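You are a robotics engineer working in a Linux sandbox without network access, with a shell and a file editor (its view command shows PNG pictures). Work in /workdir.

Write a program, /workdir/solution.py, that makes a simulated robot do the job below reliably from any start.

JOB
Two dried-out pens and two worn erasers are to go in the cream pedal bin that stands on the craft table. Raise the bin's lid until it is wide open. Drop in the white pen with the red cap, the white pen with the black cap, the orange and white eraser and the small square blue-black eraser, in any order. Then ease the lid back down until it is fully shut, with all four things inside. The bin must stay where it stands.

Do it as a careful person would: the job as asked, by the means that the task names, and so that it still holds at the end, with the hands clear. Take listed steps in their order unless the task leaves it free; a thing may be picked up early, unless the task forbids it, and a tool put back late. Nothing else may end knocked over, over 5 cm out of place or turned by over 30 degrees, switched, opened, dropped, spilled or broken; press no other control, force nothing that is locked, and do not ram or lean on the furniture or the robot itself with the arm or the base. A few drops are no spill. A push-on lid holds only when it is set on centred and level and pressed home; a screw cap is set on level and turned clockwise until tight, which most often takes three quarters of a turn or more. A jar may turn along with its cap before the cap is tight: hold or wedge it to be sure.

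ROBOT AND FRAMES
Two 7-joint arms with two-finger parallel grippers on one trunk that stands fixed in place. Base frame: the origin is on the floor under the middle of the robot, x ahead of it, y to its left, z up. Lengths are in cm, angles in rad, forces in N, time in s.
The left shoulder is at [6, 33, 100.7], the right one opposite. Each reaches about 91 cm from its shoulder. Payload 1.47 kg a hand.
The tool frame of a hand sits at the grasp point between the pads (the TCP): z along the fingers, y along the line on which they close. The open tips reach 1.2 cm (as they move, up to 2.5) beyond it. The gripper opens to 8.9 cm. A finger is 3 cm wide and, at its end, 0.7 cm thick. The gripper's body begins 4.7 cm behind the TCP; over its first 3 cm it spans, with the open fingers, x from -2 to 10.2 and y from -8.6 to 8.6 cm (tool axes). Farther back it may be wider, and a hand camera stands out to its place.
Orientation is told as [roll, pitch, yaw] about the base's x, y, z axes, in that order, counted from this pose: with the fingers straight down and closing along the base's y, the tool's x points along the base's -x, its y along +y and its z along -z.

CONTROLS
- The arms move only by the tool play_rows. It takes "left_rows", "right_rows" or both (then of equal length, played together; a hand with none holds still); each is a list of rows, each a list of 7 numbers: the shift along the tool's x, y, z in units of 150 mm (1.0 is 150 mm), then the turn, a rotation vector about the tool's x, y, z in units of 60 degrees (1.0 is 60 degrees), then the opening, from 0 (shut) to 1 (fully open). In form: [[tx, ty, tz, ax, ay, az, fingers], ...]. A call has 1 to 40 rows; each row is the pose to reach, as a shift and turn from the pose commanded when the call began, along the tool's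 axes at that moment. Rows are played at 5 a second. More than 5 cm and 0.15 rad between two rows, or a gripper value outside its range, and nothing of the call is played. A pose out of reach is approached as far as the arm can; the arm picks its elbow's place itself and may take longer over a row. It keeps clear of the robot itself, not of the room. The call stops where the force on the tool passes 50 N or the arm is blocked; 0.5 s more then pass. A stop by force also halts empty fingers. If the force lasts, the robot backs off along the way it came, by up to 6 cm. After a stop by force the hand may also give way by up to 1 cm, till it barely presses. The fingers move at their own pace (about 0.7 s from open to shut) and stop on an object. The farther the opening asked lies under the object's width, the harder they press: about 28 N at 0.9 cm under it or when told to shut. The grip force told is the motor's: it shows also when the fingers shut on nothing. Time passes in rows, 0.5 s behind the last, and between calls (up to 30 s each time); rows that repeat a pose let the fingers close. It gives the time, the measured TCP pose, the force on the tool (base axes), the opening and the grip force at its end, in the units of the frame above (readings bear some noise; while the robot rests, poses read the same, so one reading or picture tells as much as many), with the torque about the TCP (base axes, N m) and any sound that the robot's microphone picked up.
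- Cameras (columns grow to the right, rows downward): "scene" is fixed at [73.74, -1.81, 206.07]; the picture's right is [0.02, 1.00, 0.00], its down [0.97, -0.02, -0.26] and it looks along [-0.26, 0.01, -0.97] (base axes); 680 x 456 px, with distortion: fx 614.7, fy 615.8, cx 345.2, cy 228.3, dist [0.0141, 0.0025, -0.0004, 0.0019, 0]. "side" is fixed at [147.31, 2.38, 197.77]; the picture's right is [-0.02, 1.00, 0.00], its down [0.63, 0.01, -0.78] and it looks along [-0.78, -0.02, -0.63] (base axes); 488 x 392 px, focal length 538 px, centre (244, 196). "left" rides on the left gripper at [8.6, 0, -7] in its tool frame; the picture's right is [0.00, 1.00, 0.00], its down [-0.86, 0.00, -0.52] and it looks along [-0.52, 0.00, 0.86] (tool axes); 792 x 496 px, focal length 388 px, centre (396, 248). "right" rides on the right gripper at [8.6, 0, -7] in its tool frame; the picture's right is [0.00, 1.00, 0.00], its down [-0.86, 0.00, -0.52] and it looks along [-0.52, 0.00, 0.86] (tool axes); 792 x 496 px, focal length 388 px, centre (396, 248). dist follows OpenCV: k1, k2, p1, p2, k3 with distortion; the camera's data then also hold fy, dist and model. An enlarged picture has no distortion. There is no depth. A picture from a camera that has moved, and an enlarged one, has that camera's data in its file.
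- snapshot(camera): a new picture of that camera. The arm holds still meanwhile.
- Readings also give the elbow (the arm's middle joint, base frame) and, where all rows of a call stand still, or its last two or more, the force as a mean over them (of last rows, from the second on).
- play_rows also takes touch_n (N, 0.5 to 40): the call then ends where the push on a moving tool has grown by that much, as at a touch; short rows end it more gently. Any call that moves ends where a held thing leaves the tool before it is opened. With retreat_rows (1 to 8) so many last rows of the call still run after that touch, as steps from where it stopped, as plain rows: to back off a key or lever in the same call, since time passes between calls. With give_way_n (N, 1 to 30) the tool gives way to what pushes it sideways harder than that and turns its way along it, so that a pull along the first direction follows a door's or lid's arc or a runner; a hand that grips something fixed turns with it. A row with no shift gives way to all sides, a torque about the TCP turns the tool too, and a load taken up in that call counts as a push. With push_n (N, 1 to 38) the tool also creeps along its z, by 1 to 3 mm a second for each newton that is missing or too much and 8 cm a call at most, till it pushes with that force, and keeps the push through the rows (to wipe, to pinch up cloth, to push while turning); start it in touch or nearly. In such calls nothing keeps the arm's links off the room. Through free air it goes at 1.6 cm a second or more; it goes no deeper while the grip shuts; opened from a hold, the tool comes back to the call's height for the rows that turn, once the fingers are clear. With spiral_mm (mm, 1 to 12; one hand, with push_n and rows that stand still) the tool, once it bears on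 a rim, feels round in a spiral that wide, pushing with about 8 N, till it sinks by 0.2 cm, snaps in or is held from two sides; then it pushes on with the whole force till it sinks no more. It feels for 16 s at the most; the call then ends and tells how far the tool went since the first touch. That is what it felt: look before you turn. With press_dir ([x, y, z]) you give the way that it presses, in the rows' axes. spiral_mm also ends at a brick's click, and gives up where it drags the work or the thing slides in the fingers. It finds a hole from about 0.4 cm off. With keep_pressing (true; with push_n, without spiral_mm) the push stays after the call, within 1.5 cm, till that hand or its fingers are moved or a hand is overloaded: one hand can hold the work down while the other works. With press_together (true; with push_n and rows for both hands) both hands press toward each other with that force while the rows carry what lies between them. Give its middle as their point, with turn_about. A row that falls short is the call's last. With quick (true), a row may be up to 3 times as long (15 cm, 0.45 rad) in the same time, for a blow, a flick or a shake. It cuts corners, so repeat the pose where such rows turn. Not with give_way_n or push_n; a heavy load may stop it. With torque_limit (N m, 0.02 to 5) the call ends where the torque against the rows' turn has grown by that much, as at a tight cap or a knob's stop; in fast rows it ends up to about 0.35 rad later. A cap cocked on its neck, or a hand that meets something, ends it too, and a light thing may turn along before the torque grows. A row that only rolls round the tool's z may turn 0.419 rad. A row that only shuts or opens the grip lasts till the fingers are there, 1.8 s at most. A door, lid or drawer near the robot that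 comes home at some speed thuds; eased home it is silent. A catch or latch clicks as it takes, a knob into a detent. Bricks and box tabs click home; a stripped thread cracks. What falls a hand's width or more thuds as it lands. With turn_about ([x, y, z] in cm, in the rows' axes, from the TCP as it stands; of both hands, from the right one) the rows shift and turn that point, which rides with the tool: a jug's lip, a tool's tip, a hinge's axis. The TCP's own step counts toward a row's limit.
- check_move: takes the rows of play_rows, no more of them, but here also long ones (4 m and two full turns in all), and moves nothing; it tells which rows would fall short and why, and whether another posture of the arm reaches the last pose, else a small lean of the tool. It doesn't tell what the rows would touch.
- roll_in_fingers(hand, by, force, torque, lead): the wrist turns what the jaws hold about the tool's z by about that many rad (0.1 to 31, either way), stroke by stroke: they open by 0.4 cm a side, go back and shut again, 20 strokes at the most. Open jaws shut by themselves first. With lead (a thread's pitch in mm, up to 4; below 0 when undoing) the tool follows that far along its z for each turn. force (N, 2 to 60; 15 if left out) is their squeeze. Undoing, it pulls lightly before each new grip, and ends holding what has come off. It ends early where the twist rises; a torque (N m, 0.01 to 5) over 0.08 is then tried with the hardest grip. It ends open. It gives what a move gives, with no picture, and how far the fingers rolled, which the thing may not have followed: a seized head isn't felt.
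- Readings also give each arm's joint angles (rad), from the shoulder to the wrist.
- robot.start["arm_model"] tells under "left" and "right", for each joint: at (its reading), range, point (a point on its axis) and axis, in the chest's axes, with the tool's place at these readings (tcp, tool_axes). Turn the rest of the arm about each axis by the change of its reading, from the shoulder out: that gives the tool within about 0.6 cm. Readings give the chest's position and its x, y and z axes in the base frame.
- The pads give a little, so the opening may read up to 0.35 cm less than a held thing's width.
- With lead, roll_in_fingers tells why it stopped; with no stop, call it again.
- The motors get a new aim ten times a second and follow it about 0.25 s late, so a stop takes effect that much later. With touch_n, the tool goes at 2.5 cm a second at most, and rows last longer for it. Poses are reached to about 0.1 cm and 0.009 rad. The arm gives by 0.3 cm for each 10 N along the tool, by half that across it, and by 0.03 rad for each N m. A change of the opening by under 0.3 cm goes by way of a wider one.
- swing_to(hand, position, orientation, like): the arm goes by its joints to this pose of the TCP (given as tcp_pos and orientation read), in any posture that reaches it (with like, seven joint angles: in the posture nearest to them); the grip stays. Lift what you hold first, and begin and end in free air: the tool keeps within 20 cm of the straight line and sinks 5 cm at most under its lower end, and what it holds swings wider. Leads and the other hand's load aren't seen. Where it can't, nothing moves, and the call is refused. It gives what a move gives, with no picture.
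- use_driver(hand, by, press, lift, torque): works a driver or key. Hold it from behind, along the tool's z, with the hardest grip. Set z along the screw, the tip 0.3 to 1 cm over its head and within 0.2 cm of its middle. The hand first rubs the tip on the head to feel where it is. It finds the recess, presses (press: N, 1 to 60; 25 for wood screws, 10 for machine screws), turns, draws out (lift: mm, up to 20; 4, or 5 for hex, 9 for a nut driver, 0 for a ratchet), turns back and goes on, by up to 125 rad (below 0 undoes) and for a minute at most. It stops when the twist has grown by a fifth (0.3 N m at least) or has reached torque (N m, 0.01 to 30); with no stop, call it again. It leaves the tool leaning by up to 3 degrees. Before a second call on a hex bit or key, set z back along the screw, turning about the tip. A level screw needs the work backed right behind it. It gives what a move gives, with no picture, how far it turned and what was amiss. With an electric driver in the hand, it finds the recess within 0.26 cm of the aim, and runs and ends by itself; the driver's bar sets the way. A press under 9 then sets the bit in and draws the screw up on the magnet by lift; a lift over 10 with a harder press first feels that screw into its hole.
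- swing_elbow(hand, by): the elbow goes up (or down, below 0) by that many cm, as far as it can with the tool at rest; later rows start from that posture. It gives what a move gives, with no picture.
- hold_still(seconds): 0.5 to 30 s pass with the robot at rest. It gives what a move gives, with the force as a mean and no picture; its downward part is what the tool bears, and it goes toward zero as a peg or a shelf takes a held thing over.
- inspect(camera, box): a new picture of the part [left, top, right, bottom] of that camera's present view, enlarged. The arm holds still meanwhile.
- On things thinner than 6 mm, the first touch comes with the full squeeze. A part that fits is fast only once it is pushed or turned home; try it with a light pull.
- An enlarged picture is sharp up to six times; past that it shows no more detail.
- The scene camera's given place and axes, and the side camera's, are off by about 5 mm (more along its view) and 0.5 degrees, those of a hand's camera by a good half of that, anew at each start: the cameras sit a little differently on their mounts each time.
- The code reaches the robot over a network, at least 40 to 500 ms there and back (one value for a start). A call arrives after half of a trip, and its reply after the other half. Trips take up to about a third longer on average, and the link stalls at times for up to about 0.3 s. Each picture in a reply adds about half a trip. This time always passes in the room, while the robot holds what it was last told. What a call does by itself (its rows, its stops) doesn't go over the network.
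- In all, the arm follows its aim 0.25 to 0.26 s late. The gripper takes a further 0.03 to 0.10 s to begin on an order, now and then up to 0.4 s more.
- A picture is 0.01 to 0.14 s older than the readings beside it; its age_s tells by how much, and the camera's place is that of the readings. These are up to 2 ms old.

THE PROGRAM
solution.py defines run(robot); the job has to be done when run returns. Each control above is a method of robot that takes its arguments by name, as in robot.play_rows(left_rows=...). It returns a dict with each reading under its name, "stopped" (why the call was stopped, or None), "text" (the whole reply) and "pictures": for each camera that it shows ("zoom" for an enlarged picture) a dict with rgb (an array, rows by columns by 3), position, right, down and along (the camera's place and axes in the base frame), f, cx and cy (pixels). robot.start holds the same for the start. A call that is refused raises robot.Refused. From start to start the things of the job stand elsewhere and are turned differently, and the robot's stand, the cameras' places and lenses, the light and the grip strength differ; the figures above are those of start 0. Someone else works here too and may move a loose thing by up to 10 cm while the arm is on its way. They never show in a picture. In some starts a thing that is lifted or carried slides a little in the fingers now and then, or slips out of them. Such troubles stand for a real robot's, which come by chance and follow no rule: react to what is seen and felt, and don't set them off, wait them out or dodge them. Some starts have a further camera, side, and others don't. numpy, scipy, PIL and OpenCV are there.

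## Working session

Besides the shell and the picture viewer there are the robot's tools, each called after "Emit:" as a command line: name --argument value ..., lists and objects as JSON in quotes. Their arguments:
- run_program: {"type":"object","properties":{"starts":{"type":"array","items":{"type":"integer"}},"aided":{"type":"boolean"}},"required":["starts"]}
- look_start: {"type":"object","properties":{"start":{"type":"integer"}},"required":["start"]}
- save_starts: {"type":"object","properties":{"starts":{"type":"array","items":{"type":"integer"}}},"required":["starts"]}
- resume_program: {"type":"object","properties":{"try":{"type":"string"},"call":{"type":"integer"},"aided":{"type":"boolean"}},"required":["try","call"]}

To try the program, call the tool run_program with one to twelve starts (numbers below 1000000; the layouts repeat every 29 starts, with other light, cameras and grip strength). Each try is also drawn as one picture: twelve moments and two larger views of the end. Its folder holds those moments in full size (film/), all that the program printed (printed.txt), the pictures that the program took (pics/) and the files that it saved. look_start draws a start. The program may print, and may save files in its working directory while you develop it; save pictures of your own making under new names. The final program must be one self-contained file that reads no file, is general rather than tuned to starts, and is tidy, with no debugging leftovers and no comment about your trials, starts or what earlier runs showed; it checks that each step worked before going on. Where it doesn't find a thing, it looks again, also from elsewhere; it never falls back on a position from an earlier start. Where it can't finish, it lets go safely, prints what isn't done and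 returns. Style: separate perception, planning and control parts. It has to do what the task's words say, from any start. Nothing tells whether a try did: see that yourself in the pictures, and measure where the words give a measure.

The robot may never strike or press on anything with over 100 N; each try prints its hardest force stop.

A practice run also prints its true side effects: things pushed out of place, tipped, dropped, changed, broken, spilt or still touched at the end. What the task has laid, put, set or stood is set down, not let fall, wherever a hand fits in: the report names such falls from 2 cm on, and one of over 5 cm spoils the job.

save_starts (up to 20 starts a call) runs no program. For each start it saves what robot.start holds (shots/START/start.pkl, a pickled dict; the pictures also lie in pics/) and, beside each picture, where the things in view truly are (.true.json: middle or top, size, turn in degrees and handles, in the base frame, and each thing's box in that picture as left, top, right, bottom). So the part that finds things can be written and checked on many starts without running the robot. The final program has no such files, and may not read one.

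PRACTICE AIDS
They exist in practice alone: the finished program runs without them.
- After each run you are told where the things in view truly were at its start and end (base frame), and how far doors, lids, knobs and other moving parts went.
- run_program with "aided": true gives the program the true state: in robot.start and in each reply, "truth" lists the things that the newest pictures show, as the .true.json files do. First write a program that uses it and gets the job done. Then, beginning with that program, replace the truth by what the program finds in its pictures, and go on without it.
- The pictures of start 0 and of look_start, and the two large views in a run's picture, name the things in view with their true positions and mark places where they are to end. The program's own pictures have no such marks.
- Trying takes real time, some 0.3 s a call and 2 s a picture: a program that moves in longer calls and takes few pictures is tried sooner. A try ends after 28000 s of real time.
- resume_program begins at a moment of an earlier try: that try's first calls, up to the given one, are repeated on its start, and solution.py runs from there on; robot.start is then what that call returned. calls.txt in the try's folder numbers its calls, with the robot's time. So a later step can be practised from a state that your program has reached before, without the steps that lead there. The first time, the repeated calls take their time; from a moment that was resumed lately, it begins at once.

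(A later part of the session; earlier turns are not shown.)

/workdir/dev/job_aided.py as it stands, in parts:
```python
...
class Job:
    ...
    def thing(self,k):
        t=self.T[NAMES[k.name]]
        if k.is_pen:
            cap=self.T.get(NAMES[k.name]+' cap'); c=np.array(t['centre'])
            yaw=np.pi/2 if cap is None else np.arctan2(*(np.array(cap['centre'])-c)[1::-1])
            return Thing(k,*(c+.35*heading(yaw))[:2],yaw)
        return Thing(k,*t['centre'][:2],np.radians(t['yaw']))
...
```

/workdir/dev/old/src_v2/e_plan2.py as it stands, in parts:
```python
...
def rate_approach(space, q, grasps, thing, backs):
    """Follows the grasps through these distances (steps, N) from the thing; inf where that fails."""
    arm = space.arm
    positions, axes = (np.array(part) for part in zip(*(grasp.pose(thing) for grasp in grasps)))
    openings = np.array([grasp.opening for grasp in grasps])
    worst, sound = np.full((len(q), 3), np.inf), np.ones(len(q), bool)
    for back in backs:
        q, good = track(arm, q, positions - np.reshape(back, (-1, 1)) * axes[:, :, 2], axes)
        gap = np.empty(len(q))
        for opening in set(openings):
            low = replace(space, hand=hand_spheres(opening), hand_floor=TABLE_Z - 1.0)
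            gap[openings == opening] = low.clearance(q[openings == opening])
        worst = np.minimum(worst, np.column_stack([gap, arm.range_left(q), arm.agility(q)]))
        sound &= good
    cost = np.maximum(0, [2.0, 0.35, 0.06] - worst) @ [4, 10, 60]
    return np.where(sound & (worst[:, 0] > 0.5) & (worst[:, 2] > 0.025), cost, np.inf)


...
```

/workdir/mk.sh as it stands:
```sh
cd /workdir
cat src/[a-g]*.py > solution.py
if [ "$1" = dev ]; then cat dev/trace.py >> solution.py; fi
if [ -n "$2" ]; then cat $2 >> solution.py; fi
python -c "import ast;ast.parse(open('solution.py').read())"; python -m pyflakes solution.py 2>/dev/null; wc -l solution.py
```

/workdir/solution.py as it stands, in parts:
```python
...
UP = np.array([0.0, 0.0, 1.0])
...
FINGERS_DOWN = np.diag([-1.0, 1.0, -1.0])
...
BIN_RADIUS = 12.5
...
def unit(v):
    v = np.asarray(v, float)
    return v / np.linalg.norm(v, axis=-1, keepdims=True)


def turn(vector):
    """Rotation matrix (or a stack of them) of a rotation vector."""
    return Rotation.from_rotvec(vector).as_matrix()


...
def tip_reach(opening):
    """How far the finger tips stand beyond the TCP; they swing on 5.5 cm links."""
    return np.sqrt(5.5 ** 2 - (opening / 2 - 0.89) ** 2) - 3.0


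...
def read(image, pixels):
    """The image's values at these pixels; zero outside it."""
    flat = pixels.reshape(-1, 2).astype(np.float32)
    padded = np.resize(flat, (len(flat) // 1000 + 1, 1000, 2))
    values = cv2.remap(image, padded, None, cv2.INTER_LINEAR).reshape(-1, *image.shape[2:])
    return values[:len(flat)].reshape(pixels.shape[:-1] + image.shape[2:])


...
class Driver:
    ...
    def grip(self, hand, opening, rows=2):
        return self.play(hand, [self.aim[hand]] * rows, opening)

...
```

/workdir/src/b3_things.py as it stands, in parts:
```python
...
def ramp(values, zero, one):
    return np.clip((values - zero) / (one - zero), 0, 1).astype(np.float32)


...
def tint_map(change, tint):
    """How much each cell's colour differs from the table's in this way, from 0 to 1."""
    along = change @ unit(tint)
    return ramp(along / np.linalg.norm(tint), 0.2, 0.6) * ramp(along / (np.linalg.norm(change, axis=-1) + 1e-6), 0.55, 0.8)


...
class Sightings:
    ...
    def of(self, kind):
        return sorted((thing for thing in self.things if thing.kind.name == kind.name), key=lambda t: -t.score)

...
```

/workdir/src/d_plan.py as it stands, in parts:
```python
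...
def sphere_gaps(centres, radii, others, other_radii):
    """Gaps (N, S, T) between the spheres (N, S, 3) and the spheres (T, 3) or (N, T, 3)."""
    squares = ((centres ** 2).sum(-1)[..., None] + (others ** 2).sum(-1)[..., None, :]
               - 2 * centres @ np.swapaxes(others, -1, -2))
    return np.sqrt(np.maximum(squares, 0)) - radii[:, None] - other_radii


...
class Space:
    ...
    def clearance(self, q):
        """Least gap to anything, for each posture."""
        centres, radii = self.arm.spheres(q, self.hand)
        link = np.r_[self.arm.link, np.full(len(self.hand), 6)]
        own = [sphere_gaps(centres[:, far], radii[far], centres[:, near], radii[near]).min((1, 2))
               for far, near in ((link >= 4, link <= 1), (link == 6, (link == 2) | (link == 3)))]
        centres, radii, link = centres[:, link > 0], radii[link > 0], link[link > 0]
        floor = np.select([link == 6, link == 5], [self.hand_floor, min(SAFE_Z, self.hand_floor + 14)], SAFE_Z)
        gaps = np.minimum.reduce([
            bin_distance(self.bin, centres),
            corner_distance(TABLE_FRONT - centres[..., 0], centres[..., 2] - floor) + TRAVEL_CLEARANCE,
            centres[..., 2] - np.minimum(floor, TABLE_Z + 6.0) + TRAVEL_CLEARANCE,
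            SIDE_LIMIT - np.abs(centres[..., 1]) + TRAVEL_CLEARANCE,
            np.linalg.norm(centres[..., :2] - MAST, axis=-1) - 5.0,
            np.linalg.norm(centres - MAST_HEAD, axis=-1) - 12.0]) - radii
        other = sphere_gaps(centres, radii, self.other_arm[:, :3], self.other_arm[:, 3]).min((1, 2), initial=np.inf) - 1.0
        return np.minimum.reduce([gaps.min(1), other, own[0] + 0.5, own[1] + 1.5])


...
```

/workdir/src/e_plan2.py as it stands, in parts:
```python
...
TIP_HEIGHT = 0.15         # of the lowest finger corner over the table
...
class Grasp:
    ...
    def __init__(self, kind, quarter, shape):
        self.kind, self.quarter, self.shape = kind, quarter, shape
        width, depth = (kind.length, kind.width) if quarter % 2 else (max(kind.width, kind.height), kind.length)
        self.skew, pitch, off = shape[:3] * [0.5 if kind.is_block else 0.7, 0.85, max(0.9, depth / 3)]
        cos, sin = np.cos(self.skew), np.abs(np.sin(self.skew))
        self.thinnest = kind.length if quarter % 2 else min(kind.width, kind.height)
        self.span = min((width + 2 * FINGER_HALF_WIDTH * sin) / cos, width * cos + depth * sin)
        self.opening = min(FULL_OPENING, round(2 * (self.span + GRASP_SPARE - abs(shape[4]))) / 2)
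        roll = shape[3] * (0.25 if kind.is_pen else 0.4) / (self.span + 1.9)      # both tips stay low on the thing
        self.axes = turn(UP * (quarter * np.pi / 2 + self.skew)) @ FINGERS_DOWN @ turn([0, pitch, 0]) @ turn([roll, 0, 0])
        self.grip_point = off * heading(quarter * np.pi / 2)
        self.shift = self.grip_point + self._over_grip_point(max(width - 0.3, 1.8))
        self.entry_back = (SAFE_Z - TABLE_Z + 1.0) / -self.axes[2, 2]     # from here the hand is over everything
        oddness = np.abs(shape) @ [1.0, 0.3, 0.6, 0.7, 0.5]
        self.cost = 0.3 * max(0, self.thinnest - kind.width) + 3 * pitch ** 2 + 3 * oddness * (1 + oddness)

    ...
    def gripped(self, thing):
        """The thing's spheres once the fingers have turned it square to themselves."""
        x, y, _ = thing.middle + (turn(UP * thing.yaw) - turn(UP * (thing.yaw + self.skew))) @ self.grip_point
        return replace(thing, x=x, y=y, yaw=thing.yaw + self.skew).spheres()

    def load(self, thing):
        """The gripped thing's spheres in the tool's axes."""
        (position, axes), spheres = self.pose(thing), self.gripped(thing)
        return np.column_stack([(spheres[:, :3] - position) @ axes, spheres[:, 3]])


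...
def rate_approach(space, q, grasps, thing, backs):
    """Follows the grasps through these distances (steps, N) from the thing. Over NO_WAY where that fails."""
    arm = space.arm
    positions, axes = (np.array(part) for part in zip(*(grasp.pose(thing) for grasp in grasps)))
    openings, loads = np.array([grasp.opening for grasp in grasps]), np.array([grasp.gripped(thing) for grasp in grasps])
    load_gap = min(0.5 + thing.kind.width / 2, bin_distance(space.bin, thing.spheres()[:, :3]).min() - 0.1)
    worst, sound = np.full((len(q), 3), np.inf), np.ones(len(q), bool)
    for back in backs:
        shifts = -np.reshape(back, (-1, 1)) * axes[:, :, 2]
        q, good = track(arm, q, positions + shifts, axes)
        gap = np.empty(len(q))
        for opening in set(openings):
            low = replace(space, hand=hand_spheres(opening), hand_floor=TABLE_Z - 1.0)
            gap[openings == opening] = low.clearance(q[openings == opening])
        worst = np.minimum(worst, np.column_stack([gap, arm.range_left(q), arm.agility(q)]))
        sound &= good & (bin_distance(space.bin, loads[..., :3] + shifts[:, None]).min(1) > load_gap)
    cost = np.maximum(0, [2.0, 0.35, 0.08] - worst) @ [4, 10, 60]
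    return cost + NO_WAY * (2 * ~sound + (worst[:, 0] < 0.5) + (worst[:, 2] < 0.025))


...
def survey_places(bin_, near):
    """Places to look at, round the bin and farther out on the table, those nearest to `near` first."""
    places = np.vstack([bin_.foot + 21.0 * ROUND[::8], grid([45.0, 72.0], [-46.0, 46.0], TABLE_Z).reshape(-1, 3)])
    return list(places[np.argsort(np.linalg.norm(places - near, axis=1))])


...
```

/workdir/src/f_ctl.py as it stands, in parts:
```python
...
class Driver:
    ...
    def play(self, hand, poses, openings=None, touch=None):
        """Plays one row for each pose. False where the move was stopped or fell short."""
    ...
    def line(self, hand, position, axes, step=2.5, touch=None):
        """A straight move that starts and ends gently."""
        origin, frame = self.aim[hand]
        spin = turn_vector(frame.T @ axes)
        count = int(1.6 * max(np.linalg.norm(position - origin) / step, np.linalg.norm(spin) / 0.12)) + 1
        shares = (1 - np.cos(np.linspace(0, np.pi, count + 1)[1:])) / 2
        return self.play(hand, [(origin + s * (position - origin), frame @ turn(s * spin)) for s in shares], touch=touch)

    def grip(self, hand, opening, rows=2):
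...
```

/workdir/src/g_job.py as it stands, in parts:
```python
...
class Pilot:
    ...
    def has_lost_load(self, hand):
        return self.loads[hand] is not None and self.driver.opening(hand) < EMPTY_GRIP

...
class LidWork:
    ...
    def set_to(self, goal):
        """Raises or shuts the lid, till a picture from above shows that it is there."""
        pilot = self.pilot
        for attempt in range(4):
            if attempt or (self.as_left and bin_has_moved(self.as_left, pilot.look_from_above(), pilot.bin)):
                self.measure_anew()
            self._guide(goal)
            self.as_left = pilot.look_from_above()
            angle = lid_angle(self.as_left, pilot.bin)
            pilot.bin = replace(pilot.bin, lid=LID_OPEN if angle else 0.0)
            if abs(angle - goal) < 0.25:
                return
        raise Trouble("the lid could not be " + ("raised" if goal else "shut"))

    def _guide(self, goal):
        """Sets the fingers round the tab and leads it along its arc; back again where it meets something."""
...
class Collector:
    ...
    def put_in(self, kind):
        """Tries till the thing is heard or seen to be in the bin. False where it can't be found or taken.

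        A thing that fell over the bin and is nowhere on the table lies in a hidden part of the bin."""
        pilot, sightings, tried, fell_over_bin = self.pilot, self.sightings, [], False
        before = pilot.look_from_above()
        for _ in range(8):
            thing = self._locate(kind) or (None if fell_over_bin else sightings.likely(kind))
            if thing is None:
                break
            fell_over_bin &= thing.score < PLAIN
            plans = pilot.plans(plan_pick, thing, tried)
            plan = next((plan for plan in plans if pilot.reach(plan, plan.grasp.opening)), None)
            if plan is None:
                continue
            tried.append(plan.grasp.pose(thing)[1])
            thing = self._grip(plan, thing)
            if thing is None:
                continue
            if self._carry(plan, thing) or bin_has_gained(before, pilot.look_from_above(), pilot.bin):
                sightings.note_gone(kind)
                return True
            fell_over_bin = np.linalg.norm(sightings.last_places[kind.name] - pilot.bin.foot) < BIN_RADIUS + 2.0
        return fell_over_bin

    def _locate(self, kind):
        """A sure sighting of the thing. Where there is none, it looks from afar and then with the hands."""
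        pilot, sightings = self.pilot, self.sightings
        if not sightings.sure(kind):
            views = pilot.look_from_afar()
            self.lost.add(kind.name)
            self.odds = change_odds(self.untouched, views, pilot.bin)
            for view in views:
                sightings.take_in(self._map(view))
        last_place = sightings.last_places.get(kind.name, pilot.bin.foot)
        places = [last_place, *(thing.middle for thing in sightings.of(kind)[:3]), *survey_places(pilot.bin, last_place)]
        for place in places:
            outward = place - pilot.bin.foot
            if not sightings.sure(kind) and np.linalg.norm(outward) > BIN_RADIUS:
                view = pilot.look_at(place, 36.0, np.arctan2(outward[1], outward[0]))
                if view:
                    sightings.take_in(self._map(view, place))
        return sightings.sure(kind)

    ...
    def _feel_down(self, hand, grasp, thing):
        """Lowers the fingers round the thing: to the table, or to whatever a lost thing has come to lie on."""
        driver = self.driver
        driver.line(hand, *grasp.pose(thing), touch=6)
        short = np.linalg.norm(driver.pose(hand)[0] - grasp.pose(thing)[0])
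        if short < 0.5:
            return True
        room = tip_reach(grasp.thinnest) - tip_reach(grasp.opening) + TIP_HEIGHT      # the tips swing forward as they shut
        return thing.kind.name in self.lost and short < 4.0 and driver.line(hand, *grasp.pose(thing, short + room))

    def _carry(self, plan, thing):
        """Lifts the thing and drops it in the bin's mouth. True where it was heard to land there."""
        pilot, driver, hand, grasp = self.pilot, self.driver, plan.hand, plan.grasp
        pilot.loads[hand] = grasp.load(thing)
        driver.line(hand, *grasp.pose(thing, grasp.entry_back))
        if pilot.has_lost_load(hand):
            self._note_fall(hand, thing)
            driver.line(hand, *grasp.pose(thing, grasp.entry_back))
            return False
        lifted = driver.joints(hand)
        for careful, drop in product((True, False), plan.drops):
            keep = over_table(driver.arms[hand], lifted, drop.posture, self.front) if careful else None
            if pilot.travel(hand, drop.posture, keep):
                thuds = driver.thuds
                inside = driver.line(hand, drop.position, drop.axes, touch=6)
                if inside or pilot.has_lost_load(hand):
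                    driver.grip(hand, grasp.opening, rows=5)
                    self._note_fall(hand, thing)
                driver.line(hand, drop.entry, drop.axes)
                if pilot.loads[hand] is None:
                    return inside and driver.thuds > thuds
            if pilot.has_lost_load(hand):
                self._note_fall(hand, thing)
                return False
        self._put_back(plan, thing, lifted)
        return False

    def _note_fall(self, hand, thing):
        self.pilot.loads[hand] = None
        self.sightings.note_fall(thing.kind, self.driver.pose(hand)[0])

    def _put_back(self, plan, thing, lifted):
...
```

```bash
cd /workdir; cp dev/old/src_v5/* src/; sh mk.sh; awk '{ if (length($0) > 120) print FILENAME": "FNR": "length($0) }' src/*; grep -n -i -E "trial|start [0-9]|debug|TODO|pickle|open\(|truth" solution.py; python -m pyflakes solution.py; tail -30 solution.py
```

```text
1945 solution.py
src/b3_things.py: 50: 123
src/d_plan.py: 69: 122
src/e_plan2.py: 28: 122
src/e_plan2.py: 93: 121
src/f_ctl.py: 83: 121
src/g_job.py: 233: 121
src/g_job.py: 271: 123
        position = plan.grasp.pose(thing)[0] if returned else np.array([*above[:2], TABLE_Z])
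        if not pilot.has_lost_load(hand):
            driver.line(hand, position, axes, touch=4)
            driver.grip(hand, plan.grasp.opening)
        self._note_fall(hand, thing)
        driver.line(hand, above, axes)


def run(robot):
    driver, left_out, shut = Driver(robot), list(KINDS), False
    try:
        bin_, views = find_bin(driver)
        pilot = Pilot(driver, bin_)
        lid = LidWork(pilot)
        lid.measure(views)
        lid.set_to(LID_OPEN)
        collector = Collector(pilot)
        for kind in KINDS * 2:
            if kind in left_out and collector.put_in(kind):
                left_out.remove(kind)
        lid.set_to(0.0)
        shut = True
    except Trouble as trouble:
        print(f"Stopped with empty hands: {trouble}.")
    for kind in left_out:
        print(f"Not done: the {kind.name} is not in the bin.")
    if not shut:
        print("Not done: the lid has not been shut on the things.")
    elif not left_out:
        print("Done: all four things are in the bin and its lid is shut.")
python3.13: No module named pyflakes
```

```bash
cd /workdir; python - <<'E'
def rep(f,a,b):
    s=open('src/'+f).read(); assert s.count(a)==1,(f,a); open('src/'+f,'w').write(s.replace(a,b))
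rep('b3_things.py','''    along = change @ unit(tint)
    return ramp(along / np.linalg.norm(tint), 0.2, 0.6) * ramp(along / (np.linalg.norm(change, axis=-1) + 1e-6), 0.55, 0.8)
''','''    along, size = change @ unit(tint), np.linalg.norm(change, axis=-1) + 1e-6
    return ramp(along / np.linalg.norm(tint), 0.2, 0.6) * ramp(along / size, 0.55, 0.8)
''')
rep('d_plan.py','''        other = sphere_gaps(centres, radii, self.other_arm[:, :3], self.other_arm[:, 3]).min((1, 2), initial=np.inf) - 1.0
        return np.minimum.reduce([gaps.min(1), other, own[0] + 0.5, own[1] + 1.5])
''','''        other = sphere_gaps(centres, radii, self.other_arm[:, :3], self.other_arm[:, 3]).min((1, 2), initial=np.inf)
        return np.minimum.reduce([gaps.min(1), other - 1.0, own[0] + 0.5, own[1] + 1.5])
''')
rep('e_plan2.py','''        self.axes = turn(UP * (quarter * np.pi / 2 + self.skew)) @ FINGERS_DOWN @ turn([0, pitch, 0]) @ turn([roll, 0, 0])
''','''        upright = turn(UP * (quarter * np.pi / 2 + self.skew)) @ FINGERS_DOWN
        self.axes = upright @ turn([0, pitch, 0]) @ turn([roll, 0, 0])
''')
rep('e_plan2.py','''    openings, loads = np.array([grasp.opening for grasp in grasps]), np.array([grasp.gripped(thing) for grasp in grasps])
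''','''    openings = np.array([grasp.opening for grasp in grasps])
    loads = np.array([grasp.gripped(thing) for grasp in grasps])
''')
rep('f_ctl.py','''        return self.play(hand, [(origin + s * (position - origin), frame @ turn(s * spin)) for s in shares], touch=touch)
''','''        poses = [(origin + share * (position - origin), frame @ turn(share * spin)) for share in shares]
        return self.play(hand, poses, touch=touch)
''')
rep('g_job.py','''        places = [last_place, *(thing.middle for thing in sightings.of(kind)[:3]), *survey_places(pilot.bin, last_place)]
        for place in places:
''','''        glimpses = [thing.middle for thing in sightings.of(kind)[:3]]
        for place in (last_place, *glimpses, *survey_places(pilot.bin, last_place)):
''')
rep('g_job.py','''        room = tip_reach(grasp.thinnest) - tip_reach(grasp.opening) + TIP_HEIGHT      # the tips swing forward as they shut
''','''        room = tip_reach(grasp.thinnest) - tip_reach(grasp.opening) + TIP_HEIGHT    # shutting tips swing forward
''')
E
sh mk.sh; awk '{ if (length($0) > 120) print FILENAME": "FNR": "length($0) }' src/*; tail -c 50 solution.py | xxd | tail -2; mkdir -p dev/old/src_v7; cp src/* dev/old/src_v7/
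python - <<'E'
import ast,re
s=open('/workdir/solution.py').read()
t=ast.parse(s)
names=set()
for n in ast.walk(t):
    if isinstance(n,(ast.FunctionDef,ast.ClassDef)): names.add(n.name)
for n in t.body:
    if isinstance(n,ast.Assign):
        for x in ast.walk(n):
            if isinstance(x,ast.Name) and isinstance(x.ctx,ast.Store): names.add(x.id)
print([n for n in names if len(re.findall(r'\b'+n+r'\b',s))<2])
E
```

```text
1948 solution.py
[]bash: xxd: command not found
```

Emit:
run_program --starts '[116,117,118,119,120,121,122,123,124,125]'

```text
start 116: the program ran to its end; ended at 436 s after 179 calls; force stops 0; side effects: none; picture: runs/040_start116/film.png
truly, at the start (base frame, cm): pedal bin lid middle [58.8, -0.7, 112.3], turned to -0.0 degrees (shut 0.0, open 94.0); eraser middle [51.3, 19.9, 76.6], turned -24.0 degrees; pedal bin middle [58.7, -0.7, 93.2], turned 103.0 degrees; navy eraser block middle [56.0, -28.4, 76.6], turned 63.0 degrees; black fine liner middle [47.1, -24.7, 76.6], turned 0.0 degrees; red fine liner middle [46.0, 26.4, 76.6], turned 0.0 degrees
truly, at the end (base frame, cm): pedal bin lid middle [58.8, -0.7, 112.3], turned to -0.0 degrees (shut 0.0, open 94.0); eraser middle [61.1, -0.5, 79.0], turned 101.0 degrees; pedal bin middle [58.7, -0.7, 93.2], turned 103.0 degrees; navy eraser block middle [49.1, -4.7, 79.8], turned 39.0 degrees
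truly, parts that move: pedal bin lid turns from 0 (shut) to 94 (open) degrees: -0 at the start, -0 to 94 on the way, -0 at the end; pedal turns from 0 (shut) to 6 (open) degrees: -0 at the start, -0 to -0 on the way, -0 at the end; heat tool switch slides from 0 (shut) to 8 (open) mm: 0 at the start, 0 to 0 on the way, 0 at the end; stamp cleaner pump slides from 0 (shut) to 6 (open) mm: -0 at the start, -0 to -0 on the way, -0 at the end
Done: all four things are in the bin and its lid is shut.

start 117: the program ran to its end; ended at 410 s after 171 calls; force stops 0; side effects: none; picture: runs/040_start117/film.png
truly, at the start (base frame, cm): pedal bin lid middle [58.9, -10.8, 112.3], turned to -0.0 degrees (shut 0.0, open 94.0); eraser middle [45.5, 26.2, 76.6], turned 66.0 degrees; pedal bin middle [58.8, -10.8, 93.2], turned 87.0 degrees; navy eraser block middle [36.6, -27.6, 76.6], turned 168.0 degrees; black fine liner middle [42.1, -39.7, 76.6], turned 0.0 degrees; red fine liner middle [41.0, 11.4, 76.6], turned 0.0 degrees
truly, at the end (base frame, cm): pedal bin lid middle [58.9, -10.8, 112.3], turned to -0.0 degrees (shut 0.0, open 94.0); eraser middle [56.8, -12.6, 79.0], turned 129.0 degrees; pedal bin middle [58.8, -10.8, 93.2], turned 87.0 degrees; navy eraser block middle [58.4, -5.6, 79.0], turned 178.0 degrees
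truly, parts that move: pedal bin lid turns from 0 (shut) to 94 (open) degrees: -0 at the start, -0 to 94 on the way, -0 at the end; pedal turns from 0 (shut) to 6 (open) degrees: -0 at the start, -0 to -0 on the way, -0 at the end; heat tool switch slides from 0 (shut) to 8 (open) mm: 0 at the start, 0 to 0 on the way, 0 at the end; stamping platform lid turns from 0 (shut) to 115 (open) degrees: -0.2 at the start, -0.2 to -0.2 on the way, -0.2 at the end
Done: all four things are in the bin and its lid is shut.

start 118: the program ran to its end; ended at 439 s after 188 calls; force stops 0; side effects: none; picture: runs/040_start118/film.png
truly, at the start (base frame, cm): pedal bin lid middle [57.8, 1.2, 112.3], turned to -0.0 degrees (shut 0.0, open 94.0); eraser middle [59.1, 32.6, 76.6], turned 172.0 degrees; pedal bin middle [57.7, 1.2, 93.2], turned 88.0 degrees; navy eraser block middle [54.7, -32.6, 76.6], turned 27.0 degrees; black fine liner middle [47.1, -24.7, 76.6], turned 0.0 degrees; red fine liner middle [46.0, 26.4, 76.6], turned 0.0 degrees
truly, at the end (base frame, cm): pedal bin lid middle [57.8, 1.2, 112.3], turned to -0.0 degrees (shut 0.0, open 94.0); eraser middle [54.3, 3.9, 79.0], turned 53.0 degrees; pedal bin middle [57.7, 1.2, 93.2], turned 88.0 degrees; navy eraser block middle [57.6, 2.6, 79.0], turned 85.0 degrees
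truly, parts that move: pedal bin lid turns from 0 (shut) to 94 (open) degrees: -0 at the start, -0 to 94 on the way, -0 at the end; pedal turns from 0 (shut) to 6 (open) degrees: -0 at the start, -0 to -0 on the way, -0 at the end; heat tool switch slides from 0 (shut) to 8 (open) mm: 0 at the start, 0 to 0 on the way, 0 at the end; stamp cleaner pump slides from 0 (shut) to 6 (open) mm: -0 at the start, -0 to -0 on the way, -0 at the end; stamping platform lid turns from 0 (shut) to 115 (open) degrees: -0.2 at the start, -0.2 to -0.2 on the way, -0.2 at the end
Done: all four things are in the bin and its lid is shut.

start 119: the program ran to its end; ended at 319 s after 124 calls; force stops 0; side effects: none; picture: runs/040_start119/film.png
truly, at the start (base frame, cm): pedal bin lid middle [53.7, 4.9, 112.3], turned to -0.0 degrees (shut 0.0, open 94.0); eraser middle [44.4, 42.0, 76.6], turned 177.0 degrees; pedal bin middle [53.8, 4.9, 93.2], turned -85.0 degrees; navy eraser block middle [45.9, -31.1, 76.6], turned 143.0 degrees; black fine liner middle [37.1, -19.7, 76.6], turned 0.0 degrees; red fine liner middle [36.0, 31.4, 76.6], turned 0.0 degrees
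truly, at the end (base frame, cm): pedal bin lid middle [53.7, 4.9, 112.3], turned to -0.0 degrees (shut 0.0, open 94.0); eraser middle [53.0, 3.6, 79.0], turned 165.0 degrees; pedal bin middle [53.8, 4.9, 93.2], turned -85.0 degrees; navy eraser block middle [55.2, 6.8, 79.7], turned 136.0 degrees; black fine liner middle [50.7, 1.0, 79.0], turned 47.0 degrees; red fine liner middle [56.7, 6.6, 79.0], turned 44.0 degrees
truly, parts that move: pedal bin lid turns from 0 (shut) to 94 (open) degrees: -0 at the start, -0 to 94 on the way, -0 at the end; pedal turns from 0 (shut) to 6 (open) degrees: -0 at the start, -0 to -0 on the way, -0 at the end; heat tool switch slides from 0 (shut) to 8 (open) mm: 0 at the start, 0 to 0 on the way, 0 at the end; stamp cleaner pump slides from 0 (shut) to 6 (open) mm: -0 at the start, -0 to -0 on the way, -0 at the end; stamping platform lid turns from 0 (shut) to 115 (open) degrees: -0.2 at the start, -0.2 to -0.2 on the way, -0.2 at the end
Done: all four things are in the bin and its lid is shut.

start 120: the program ran to its end; ended at 363 s after 131 calls; force stops 0; side effects: none; picture: runs/040_start120/film.png
truly, at the start (base frame, cm): pedal bin lid middle [51.1, -0.5, 112.3], turned to -0.0 degrees (shut 0.0, open 94.0); eraser middle [41.4, 34.3, 76.6], turned 127.0 degrees; pedal bin middle [51.1, -0.4, 93.2], turned 0.0 degrees; navy eraser block middle [42.6, -19.9, 76.6], turned -39.0 degrees; black fine liner middle [32.1, -24.7, 76.6], turned 0.0 degrees; red fine liner middle [31.0, 26.4, 76.6], turned 0.0 degrees
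truly, at the end (base frame, cm): pedal bin lid middle [51.1, -0.5, 112.3], turned to -0.0 degrees (shut 0.0, open 94.0); eraser middle [54.1, -2.6, 79.5], turned -168.0 degrees; pedal bin middle [51.1, -0.4, 93.2], turned 0.0 degrees; navy eraser block middle [53.8, 1.9, 79.0], turned 145.0 degrees; black fine liner middle [53.3, 5.5, 79.0], turned -132.0 degrees; red fine liner middle [50.5, -1.0, 79.0], turned 7.0 degrees
truly, parts that move: pedal bin lid turns from 0 (shut) to 94 (open) degrees: -0 at the start, -0 to 94 on the way, -0 at the end; pedal turns from 0 (shut) to 6 (open) degrees: -0 at the start, -0 to -0 on the way, -0 at the end; stamping platform lid turns from 0 (shut) to 115 (open) degrees: -0.2 at the start, -0.2 to -0.2 on the way, -0.2 at the end; stamp cleaner pump slides from 0 (shut) to 6 (open) mm: -0 at the start, -0 to -0 on the way, -0 at the end; embossing machine crank turns from 0 (shut) to 360 (open) degrees: 0 at the start, 0 to 0 on the way, 0 at the end
Done: all four things are in the bin and its lid is shut.

start 121: the program ran to its end; ended at 409 s after 156 calls; force stops 0; side effects: none; picture: runs/040_start121/film.png
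truly, at the start (base frame, cm): pedal bin lid middle [53.2, -11.2, 112.3], turned to -0.0 degrees (shut 0.0, open 94.0); eraser middle [44.9, 31.3, 76.6], turned -4.0 degrees; pedal bin middle [53.3, -11.2, 93.2], turned -83.0 degrees; navy eraser block middle [56.4, -34.4, 76.6], turned 66.0 degrees; black fine liner middle [37.1, -24.7, 76.6], turned 0.0 degrees; red fine liner middle [36.0, 26.4, 76.6], turned 0.0 degrees
truly, at the end (base frame, cm): pedal bin lid middle [53.2, -11.2, 112.3], turned to -0.0 degrees (shut 0.0, open 94.0); eraser middle [55.4, -8.9, 79.0], turned 151.0 degrees; pedal bin middle [53.3, -11.1, 93.2], turned -84.0 degrees; navy eraser block middle [52.3, -11.3, 79.0], turned 140.0 degrees
truly, parts that move: pedal bin lid turns from 0 (shut) to 94 (open) degrees: -0 at the start, -0 to 94 on the way, -0 at the end; pedal turns from 0 (shut) to 6 (open) degrees: -0 at the start, -0 to -0 on the way, -0 at the end; heat tool switch slides from 0 (shut) to 8 (open) mm: 0 at the start, 0 to 0 on the way, 0 at the end; stamp cleaner pump slides from 0 (shut) to 6 (open) mm: -0 at the start, -0 to -0 on the way, -0 at the end; stamping platform lid turns from 0 (shut) to 115 (open) degrees: -0.2 at the start, -0.2 to -0.2 on the way, -0.2 at the end; seal press lever turns from 24 (shut) to 0 (open) degrees: 24 at the start, 24 to 24 on the way, 24 at the end
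Done: all four things are in the bin and its lid is shut.

start 122: the program ran to its end; ended at 387 s after 129 calls; force stops 0; side effects: none; picture: runs/040_start122/film.png
truly, at the start (base frame, cm): pedal bin lid middle [50.8, -4.8, 112.3], turned to -0.0 degrees (shut 0.0, open 94.0); eraser middle [32.0, -0.7, 76.6], turned 151.0 degrees; pedal bin middle [50.8, -4.7, 93.2], turned 9.0 degrees; navy eraser block middle [42.8, -28.7, 76.6], turned -174.0 degrees; black fine liner middle [37.1, -29.7, 76.6], turned 0.0 degrees; red fine liner middle [36.0, 21.4, 76.6], turned 0.0 degrees
truly, at the end (base frame, cm): pedal bin lid middle [50.8, -4.8, 112.3], turned to -0.0 degrees (shut 0.0, open 94.0); eraser middle [51.2, -5.7, 79.0], turned 115.0 degrees; pedal bin middle [50.8, -4.7, 93.2], turned 9.0 degrees; navy eraser block middle [51.2, -5.6, 80.1], turned -153.0 degrees; black fine liner middle [43.7, -5.9, 79.0], turned 0.0 degrees; red fine liner middle [56.9, -4.5, 79.0], turned -22.0 degrees
truly, parts that move: pedal bin lid turns from 0 (shut) to 94 (open) degrees: -0 at the start, -0 to 94 on the way, -0 at the end; pedal turns from 0 (shut) to 6 (open) degrees: -0 at the start, -0 to -0 on the way, -0 at the end; stamp cleaner pump slides from 0 (shut) to 6 (open) mm: -0 at the start, -0 to -0 on the way, -0 at the end; stamping platform lid turns from 0 (shut) to 115 (open) degrees: -0.2 at the start, -0.2 to -0.2 on the way, -0.2 at the end; heat tool switch slides from 0 (shut) to 8 (open) mm: 0 at the start, 0 to 0 on the way, 0 at the end
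Done: all four things are in the bin and its lid is shut.

start 123: the program ran to its end; ended at 364 s after 138 calls; force stops 0; side effects: none; picture: runs/040_start123/film.png
truly, at the start (base frame, cm): pedal bin lid middle [56.5, -1.4, 112.3], turned to -0.0 degrees (shut 0.0, open 94.0); eraser middle [48.1, 24.5, 76.6], turned -116.0 degrees; pedal bin middle [56.4, -1.4, 93.2], turned 87.0 degrees; navy eraser block middle [53.9, -36.1, 76.6], turned 130.0 degrees; black fine liner middle [37.1, -24.7, 76.6], turned 0.0 degrees; red fine liner middle [36.0, 26.4, 76.6], turned 0.0 degrees
truly, at the end (base frame, cm): pedal bin lid middle [56.5, -1.4, 112.3], turned to -0.0 degrees (shut 0.0, open 94.0); eraser middle [55.4, -2.9, 79.0], turned -128.0 degrees; pedal bin middle [56.4, -1.4, 93.2], turned 87.0 degrees; navy eraser block middle [58.2, 0.5, 79.8], turned -156.0 degrees; black fine liner middle [61.8, 5.6, 79.0], turned 56.0 degrees; red fine liner middle [61.2, -4.1, 79.0], turned -33.0 degrees
truly, parts that move: pedal bin lid turns from 0 (shut) to 94 (open) degrees: -0 at the start, -0 to 94 on the way, -0 at the end; pedal turns from 0 (shut) to 6 (open) degrees: -0 at the start, -0 to -0 on the way, -0 at the end; seal press lever turns from 24 (shut) to 0 (open) degrees: 24 at the start, 24 to 24 on the way, 24 at the end; stamping platform lid turns from 0 (shut) to 115 (open) degrees: -0.2 at the start, -0.2 to -0.2 on the way, -0.2 at the end; heat tool switch slides from 0 (shut) to 8 (open) mm: 0 at the start, 0 to 0 on the way, 0 at the end; stamp cleaner pump slides from 0 (shut) to 6 (open) mm: -0 at the start, -0 to -0 on the way, -0 at the end; tag punch lever turns from 24 (shut) to 0 (open)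 degrees: 24 at the start, 24 to 24 on the way, 24 at the end
Done: all four things are in the bin and its lid is shut.

start 124: the program ran to its end; ended at 375 s after 155 calls; force stops 0; side effects: none; picture: runs/040_start124/film.png
truly, at the start (base frame, cm): pedal bin lid middle [56.9, -6.1, 112.3], turned to -0.0 degrees (shut 0.0, open 94.0); eraser middle [43.8, 36.0, 76.6], turned 78.0 degrees; pedal bin middle [56.8, -6.1, 93.2], turned 103.0 degrees; navy eraser block middle [60.3, -41.4, 76.6], turned 173.0 degrees; black fine liner middle [42.1, -29.7, 76.6], turned 0.0 degrees; red fine liner middle [41.0, 21.4, 76.6], turned 0.0 degrees
truly, at the end (base frame, cm): pedal bin lid middle [56.9, -6.1, 112.3], turned to -0.0 degrees (shut 0.0, open 94.0); eraser middle [56.8, -6.6, 79.0], turned -60.0 degrees; pedal bin middle [56.8, -6.1, 93.2], turned 103.0 degrees; navy eraser block middle [60.2, 1.8, 79.0], turned -135.0 degrees; black fine liner middle [57.6, -3.4, 79.0], turned 24.0 degrees; red fine liner middle [63.1, -4.4, 79.0], turned 43.0 degrees
truly, parts that move: pedal bin lid turns from 0 (shut) to 94 (open) degrees: -0 at the start, -0 to 94 on the way, -0 at the end; pedal turns from 0 (shut) to 6 (open) degrees: -0 at the start, -0 to -0 on the way, -0 at the end; heat tool switch slides from 0 (shut) to 8 (open) mm: 0 at the start, 0 to 0 on the way, 0 at the end; stamp cleaner pump slides from 0 (shut) to 6 (open) mm: -0 at the start, -0 to -0 on the way, -0 at the end; stamping platform lid turns from 0 (shut) to 115 (open) degrees: -0.2 at the start, -0.2 to -0.2 on the way, -0.2 at the end
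Done: all four things are in the bin and its lid is shut.

start 125: the program ran to its end; ended at 367 s after 140 calls; force stops 0; side effects: none; picture: runs/040_start125/film.png
truly, at the start (base frame, cm): pedal bin lid middle [51.8, -11.7, 112.3], turned to -0.0 degrees (shut 0.0, open 94.0); eraser middle [37.4, 33.4, 76.6], turned 83.0 degrees; pedal bin middle [51.8, -11.6, 93.2], turned -1.0 degrees; navy eraser block middle [38.5, -32.4, 76.6], turned 81.0 degrees; black fine liner middle [32.1, -24.7, 76.6], turned 0.0 degrees; red fine liner middle [31.0, 26.4, 76.6], turned 0.0 degrees
truly, at the end (base frame, cm): pedal bin lid middle [51.8, -11.7, 112.3], turned to -0.0 degrees (shut 0.0, open 94.0); eraser middle [52.4, -12.2, 79.0], turned -154.0 degrees; pedal bin middle [51.8, -11.6, 93.2], turned -1.0 degrees; navy eraser block middle [54.1, -14.8, 79.0], turned 96.0 degrees; black fine liner middle [50.5, -18.7, 79.0], turned 96.0 degrees
truly, parts that move: pedal bin lid turns from 0 (shut) to 94 (open) degrees: -0 at the start, -0 to 94 on the way, -0 at the end; pedal turns from 0 (shut) to 6 (open) degrees: -0 at the start, -0 to -0 on the way, -0 at the end; heat tool switch slides from 0 (shut) to 8 (open) mm: 0 at the start, 0 to 0 on the way, 0 at the end; stamping platform lid turns from 0 (shut) to 115 (open) degrees: -0.2 at the start, -0.2 to -0.2 on the way, -0.2 at the end; stamp cleaner pump slides from 0 (shut) to 6 (open) mm: -0 at the start, -0 to -0 on the way, -0 at the end
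Done: all four things are in the bin and its lid is shut.
```

```bash
cd /workdir; ls runs/040_start116 runs/040_start116/pics | head -70; tail -25 runs/040_start116/calls.txt; grep -c thud runs/040_*/calls.txt
```

```text
runs/040_start116:
calls.txt
film
film.png
pics
printed.txt
solution.py

runs/040_start116/pics:
000_left.json
000_left.png
000_right.json
000_right.png
000_scene.json
000_scene.png
000_side.json
000_side.png
012_right.json
012_right.png
031_left.json
031_left.png
070_scene.json
070_scene.png
071_side.json
071_side.png
072_scene.json
072_scene.png
073_scene.json
073_scene.png
078_left.json
078_left.png
081_left.json
081_left.png
098_scene.json
098_scene.png
103_right.json
103_right.png
105_right.json
105_right.png
126_scene.json
126_scene.png
130_left.json
130_left.png
132_left.json
132_left.png
140_side.json
140_side.png
141_scene.json
141_scene.png
144_left.json
144_left.png
147_left.json
147_left.png
163_scene.json
163_scene.png
166_right.json
166_right.png
168_right.json
168_right.png
188_scene.json
188_scene.png
215_scene.json
215_scene.png
155 364.1 s snapshot
156 370.4 s play_rows
157 373.5 s play_rows
158 374.8 s swing_elbow
159 378.0 s play_rows
160 379.2 s swing_elbow
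161 382.9 s play_rows
162 384.2 s play_rows
163 386.0 s play_rows
164 388.6 s play_rows
165 392.1 s play_rows
166 396.1 s play_rows
167 400.9 s play_rows
168 405.2 s play_rows
169 407.8 s play_rows
170 409.5 s play_rows
171 410.8 s play_rows
172 419.5 s play_rows
173 421.0 s play_rows
174 424.7 s play_rows
175 431.8 s play_rows
176 433.0 s swing_elbow
177 434.9 s play_rows
178 436.0 s swing_elbow
179 436.2 s snapshot
runs/040_start116/calls.txt:0
runs/040_start117/calls.txt:0
runs/040_start118/calls.txt:0
runs/040_start119/calls.txt:0
runs/040_start120/calls.txt:0
runs/040_start121/calls.txt:0
runs/040_start122/calls.txt:0
runs/040_start123/calls.txt:0
runs/040_start124/calls.txt:0
runs/040_start125/calls.txt:0
```

```bash
cd /workdir; cat > dev/verify.py <<'E'
"""verify.py RUN : crop of the bin's floor in the last scene picture with the lid open, and of the last picture."""
import sys,glob,json,re,numpy as np,cv2
run=sys.argv[1]
tiles=[]
for d in sorted(glob.glob(f'runs/{run}_start*'),key=lambda s:int(s.split('start')[-1])):
    ps=sorted(glob.glob(d+'/pics/*_scene.png'))
    a,b=cv2.imread(ps[-2]),cv2.imread(ps[-1]); j=json.load(open(ps[-2][:-4]+'.json'))
    # bin's mouth: where the last picture is much lighter than the one before
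    ch=cv2.GaussianBlur((np.log(b.astype(np.float32)+4)-np.log(a.astype(np.float32)+4)).mean(-1),(0,0),25)
    y,x=np.unravel_index(ch.argmax(),ch.shape)
    r=75
    pad=lambda im:cv2.copyMakeBorder(im,r,r,r,r,cv2.BORDER_CONSTANT)[y:y+2*r,x:x+2*r]
    t=(np.clip(pad(a)/255.*1.6,0,1)**0.6*255).astype(np.uint8)
    t=cv2.resize(t,(390,390),interpolation=cv2.INTER_CUBIC)
    t[-100:,-100:]=cv2.resize(pad(b),(100,100),interpolation=cv2.INTER_AREA)
    cv2.putText(t,d.split('start')[-1],(4,22),0,0.8,(0,255,255),2)
    tiles.append(t)
while len(tiles)%4: tiles.append(0*tiles[0])
cv2.imwrite(f'view/verify_{run}.png',np.vstack([np.hstack(tiles[i:i+4]) for i in range(0,len(tiles),4)]))
E
python dev/verify.py 040
```

```text
(no output)
```

View /workdir/view/verify_040.png

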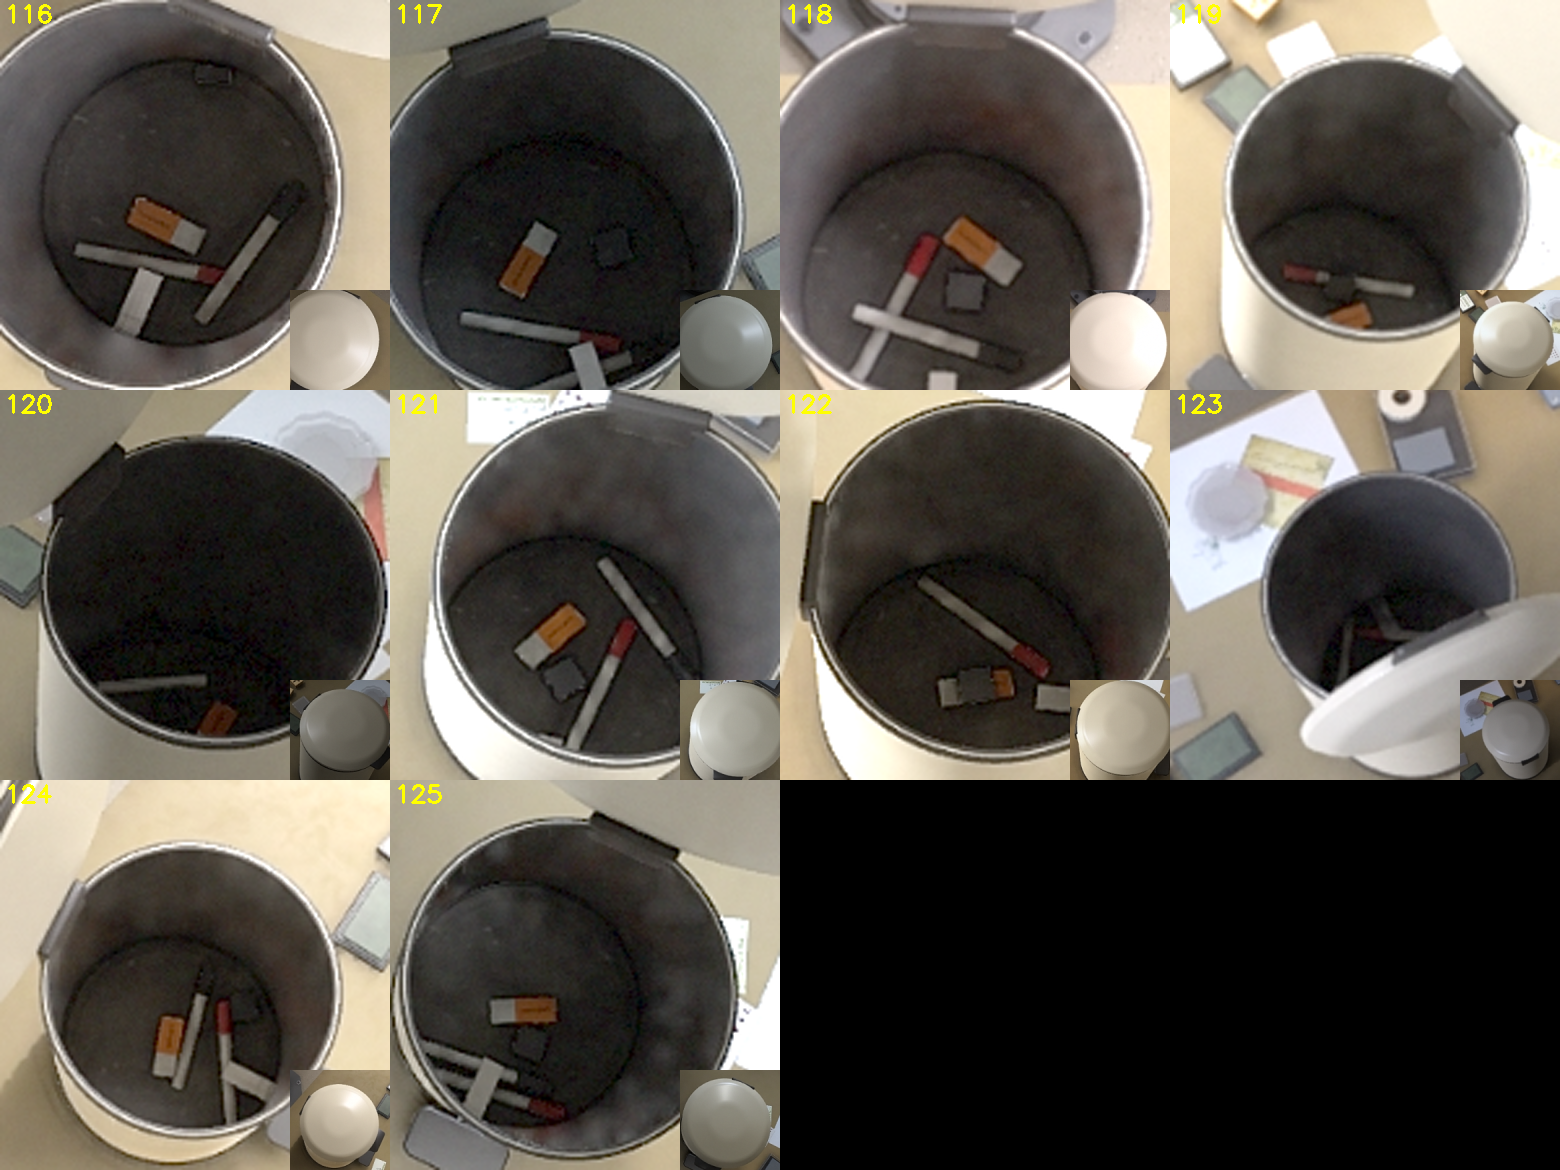

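```bash
cd /workdir; python - <<'E'
def rep(f,a,b):
    s=open('src/'+f).read(); assert s.count(a)==1,(f,a); open('src/'+f,'w').write(s.replace(a,b))
rep('g_job.py','''                    driver.grip(hand, grasp.opening, rows=5)
                    self._note_fall(hand, thing)
''','''                    self._note_fall(hand, thing)
                    driver.grip(hand, grasp.opening, rows=5)
''')
rep('g_job.py','''    def _note_fall(self, hand, thing):
''','''    def _note_fall(self, hand, thing):
        if self.pilot.has_lost_load(hand):
            print(f"The {thing.kind.name} has slipped out of the fingers.")
''')
rep('g_job.py','''< BIN_RADIUS + 2.0
        return fell_over_bin
''','''< BIN_RADIUS + 2.0
        if fell_over_bin:
            print(f"The {kind.name} fell over the bin and shows nowhere on the table; it is taken to be inside.")
        return fell_over_bin
''')
rep('g_job.py','''            self._guide(goal)
            self.as_left''','''            thuds = self.driver.thuds
            self._guide(goal)
            if self.driver.thuds > thuds:
                print("Not done gently: a thud was heard while the lid was moved.")
            self.as_left''')
E
sh mk.sh; awk '{ if (length($0) > 120) print FILENAME": "FNR": "length($0) }' src/*; diff -r src dev/old/src_v7; mkdir -p dev/old/src_v8; cp src/* dev/old/src_v8/; md5sum solution.py
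```

```text
1955 solution.py
diff -r src/g_job.py dev/old/src_v7/g_job.py
139d138
<             thuds = self.driver.thuds
141,142d139
<             if self.driver.thuds > thuds:
<                 print("Not done gently: a thud was heard while the lid was moved.")
224,225d220
<         if fell_over_bin:
<             print(f"The {kind.name} fell over the bin and shows nowhere on the table; it is taken to be inside.")
295d289
<                     self._note_fall(hand, thing)
296a291
>                     self._note_fall(hand, thing)
307,308d301
<         if self.pilot.has_lost_load(hand):
<             print(f"The {thing.kind.name} has slipped out of the fingers.")
7ee0e6ec121bb5661e14f5833a648b05  solution.py
```

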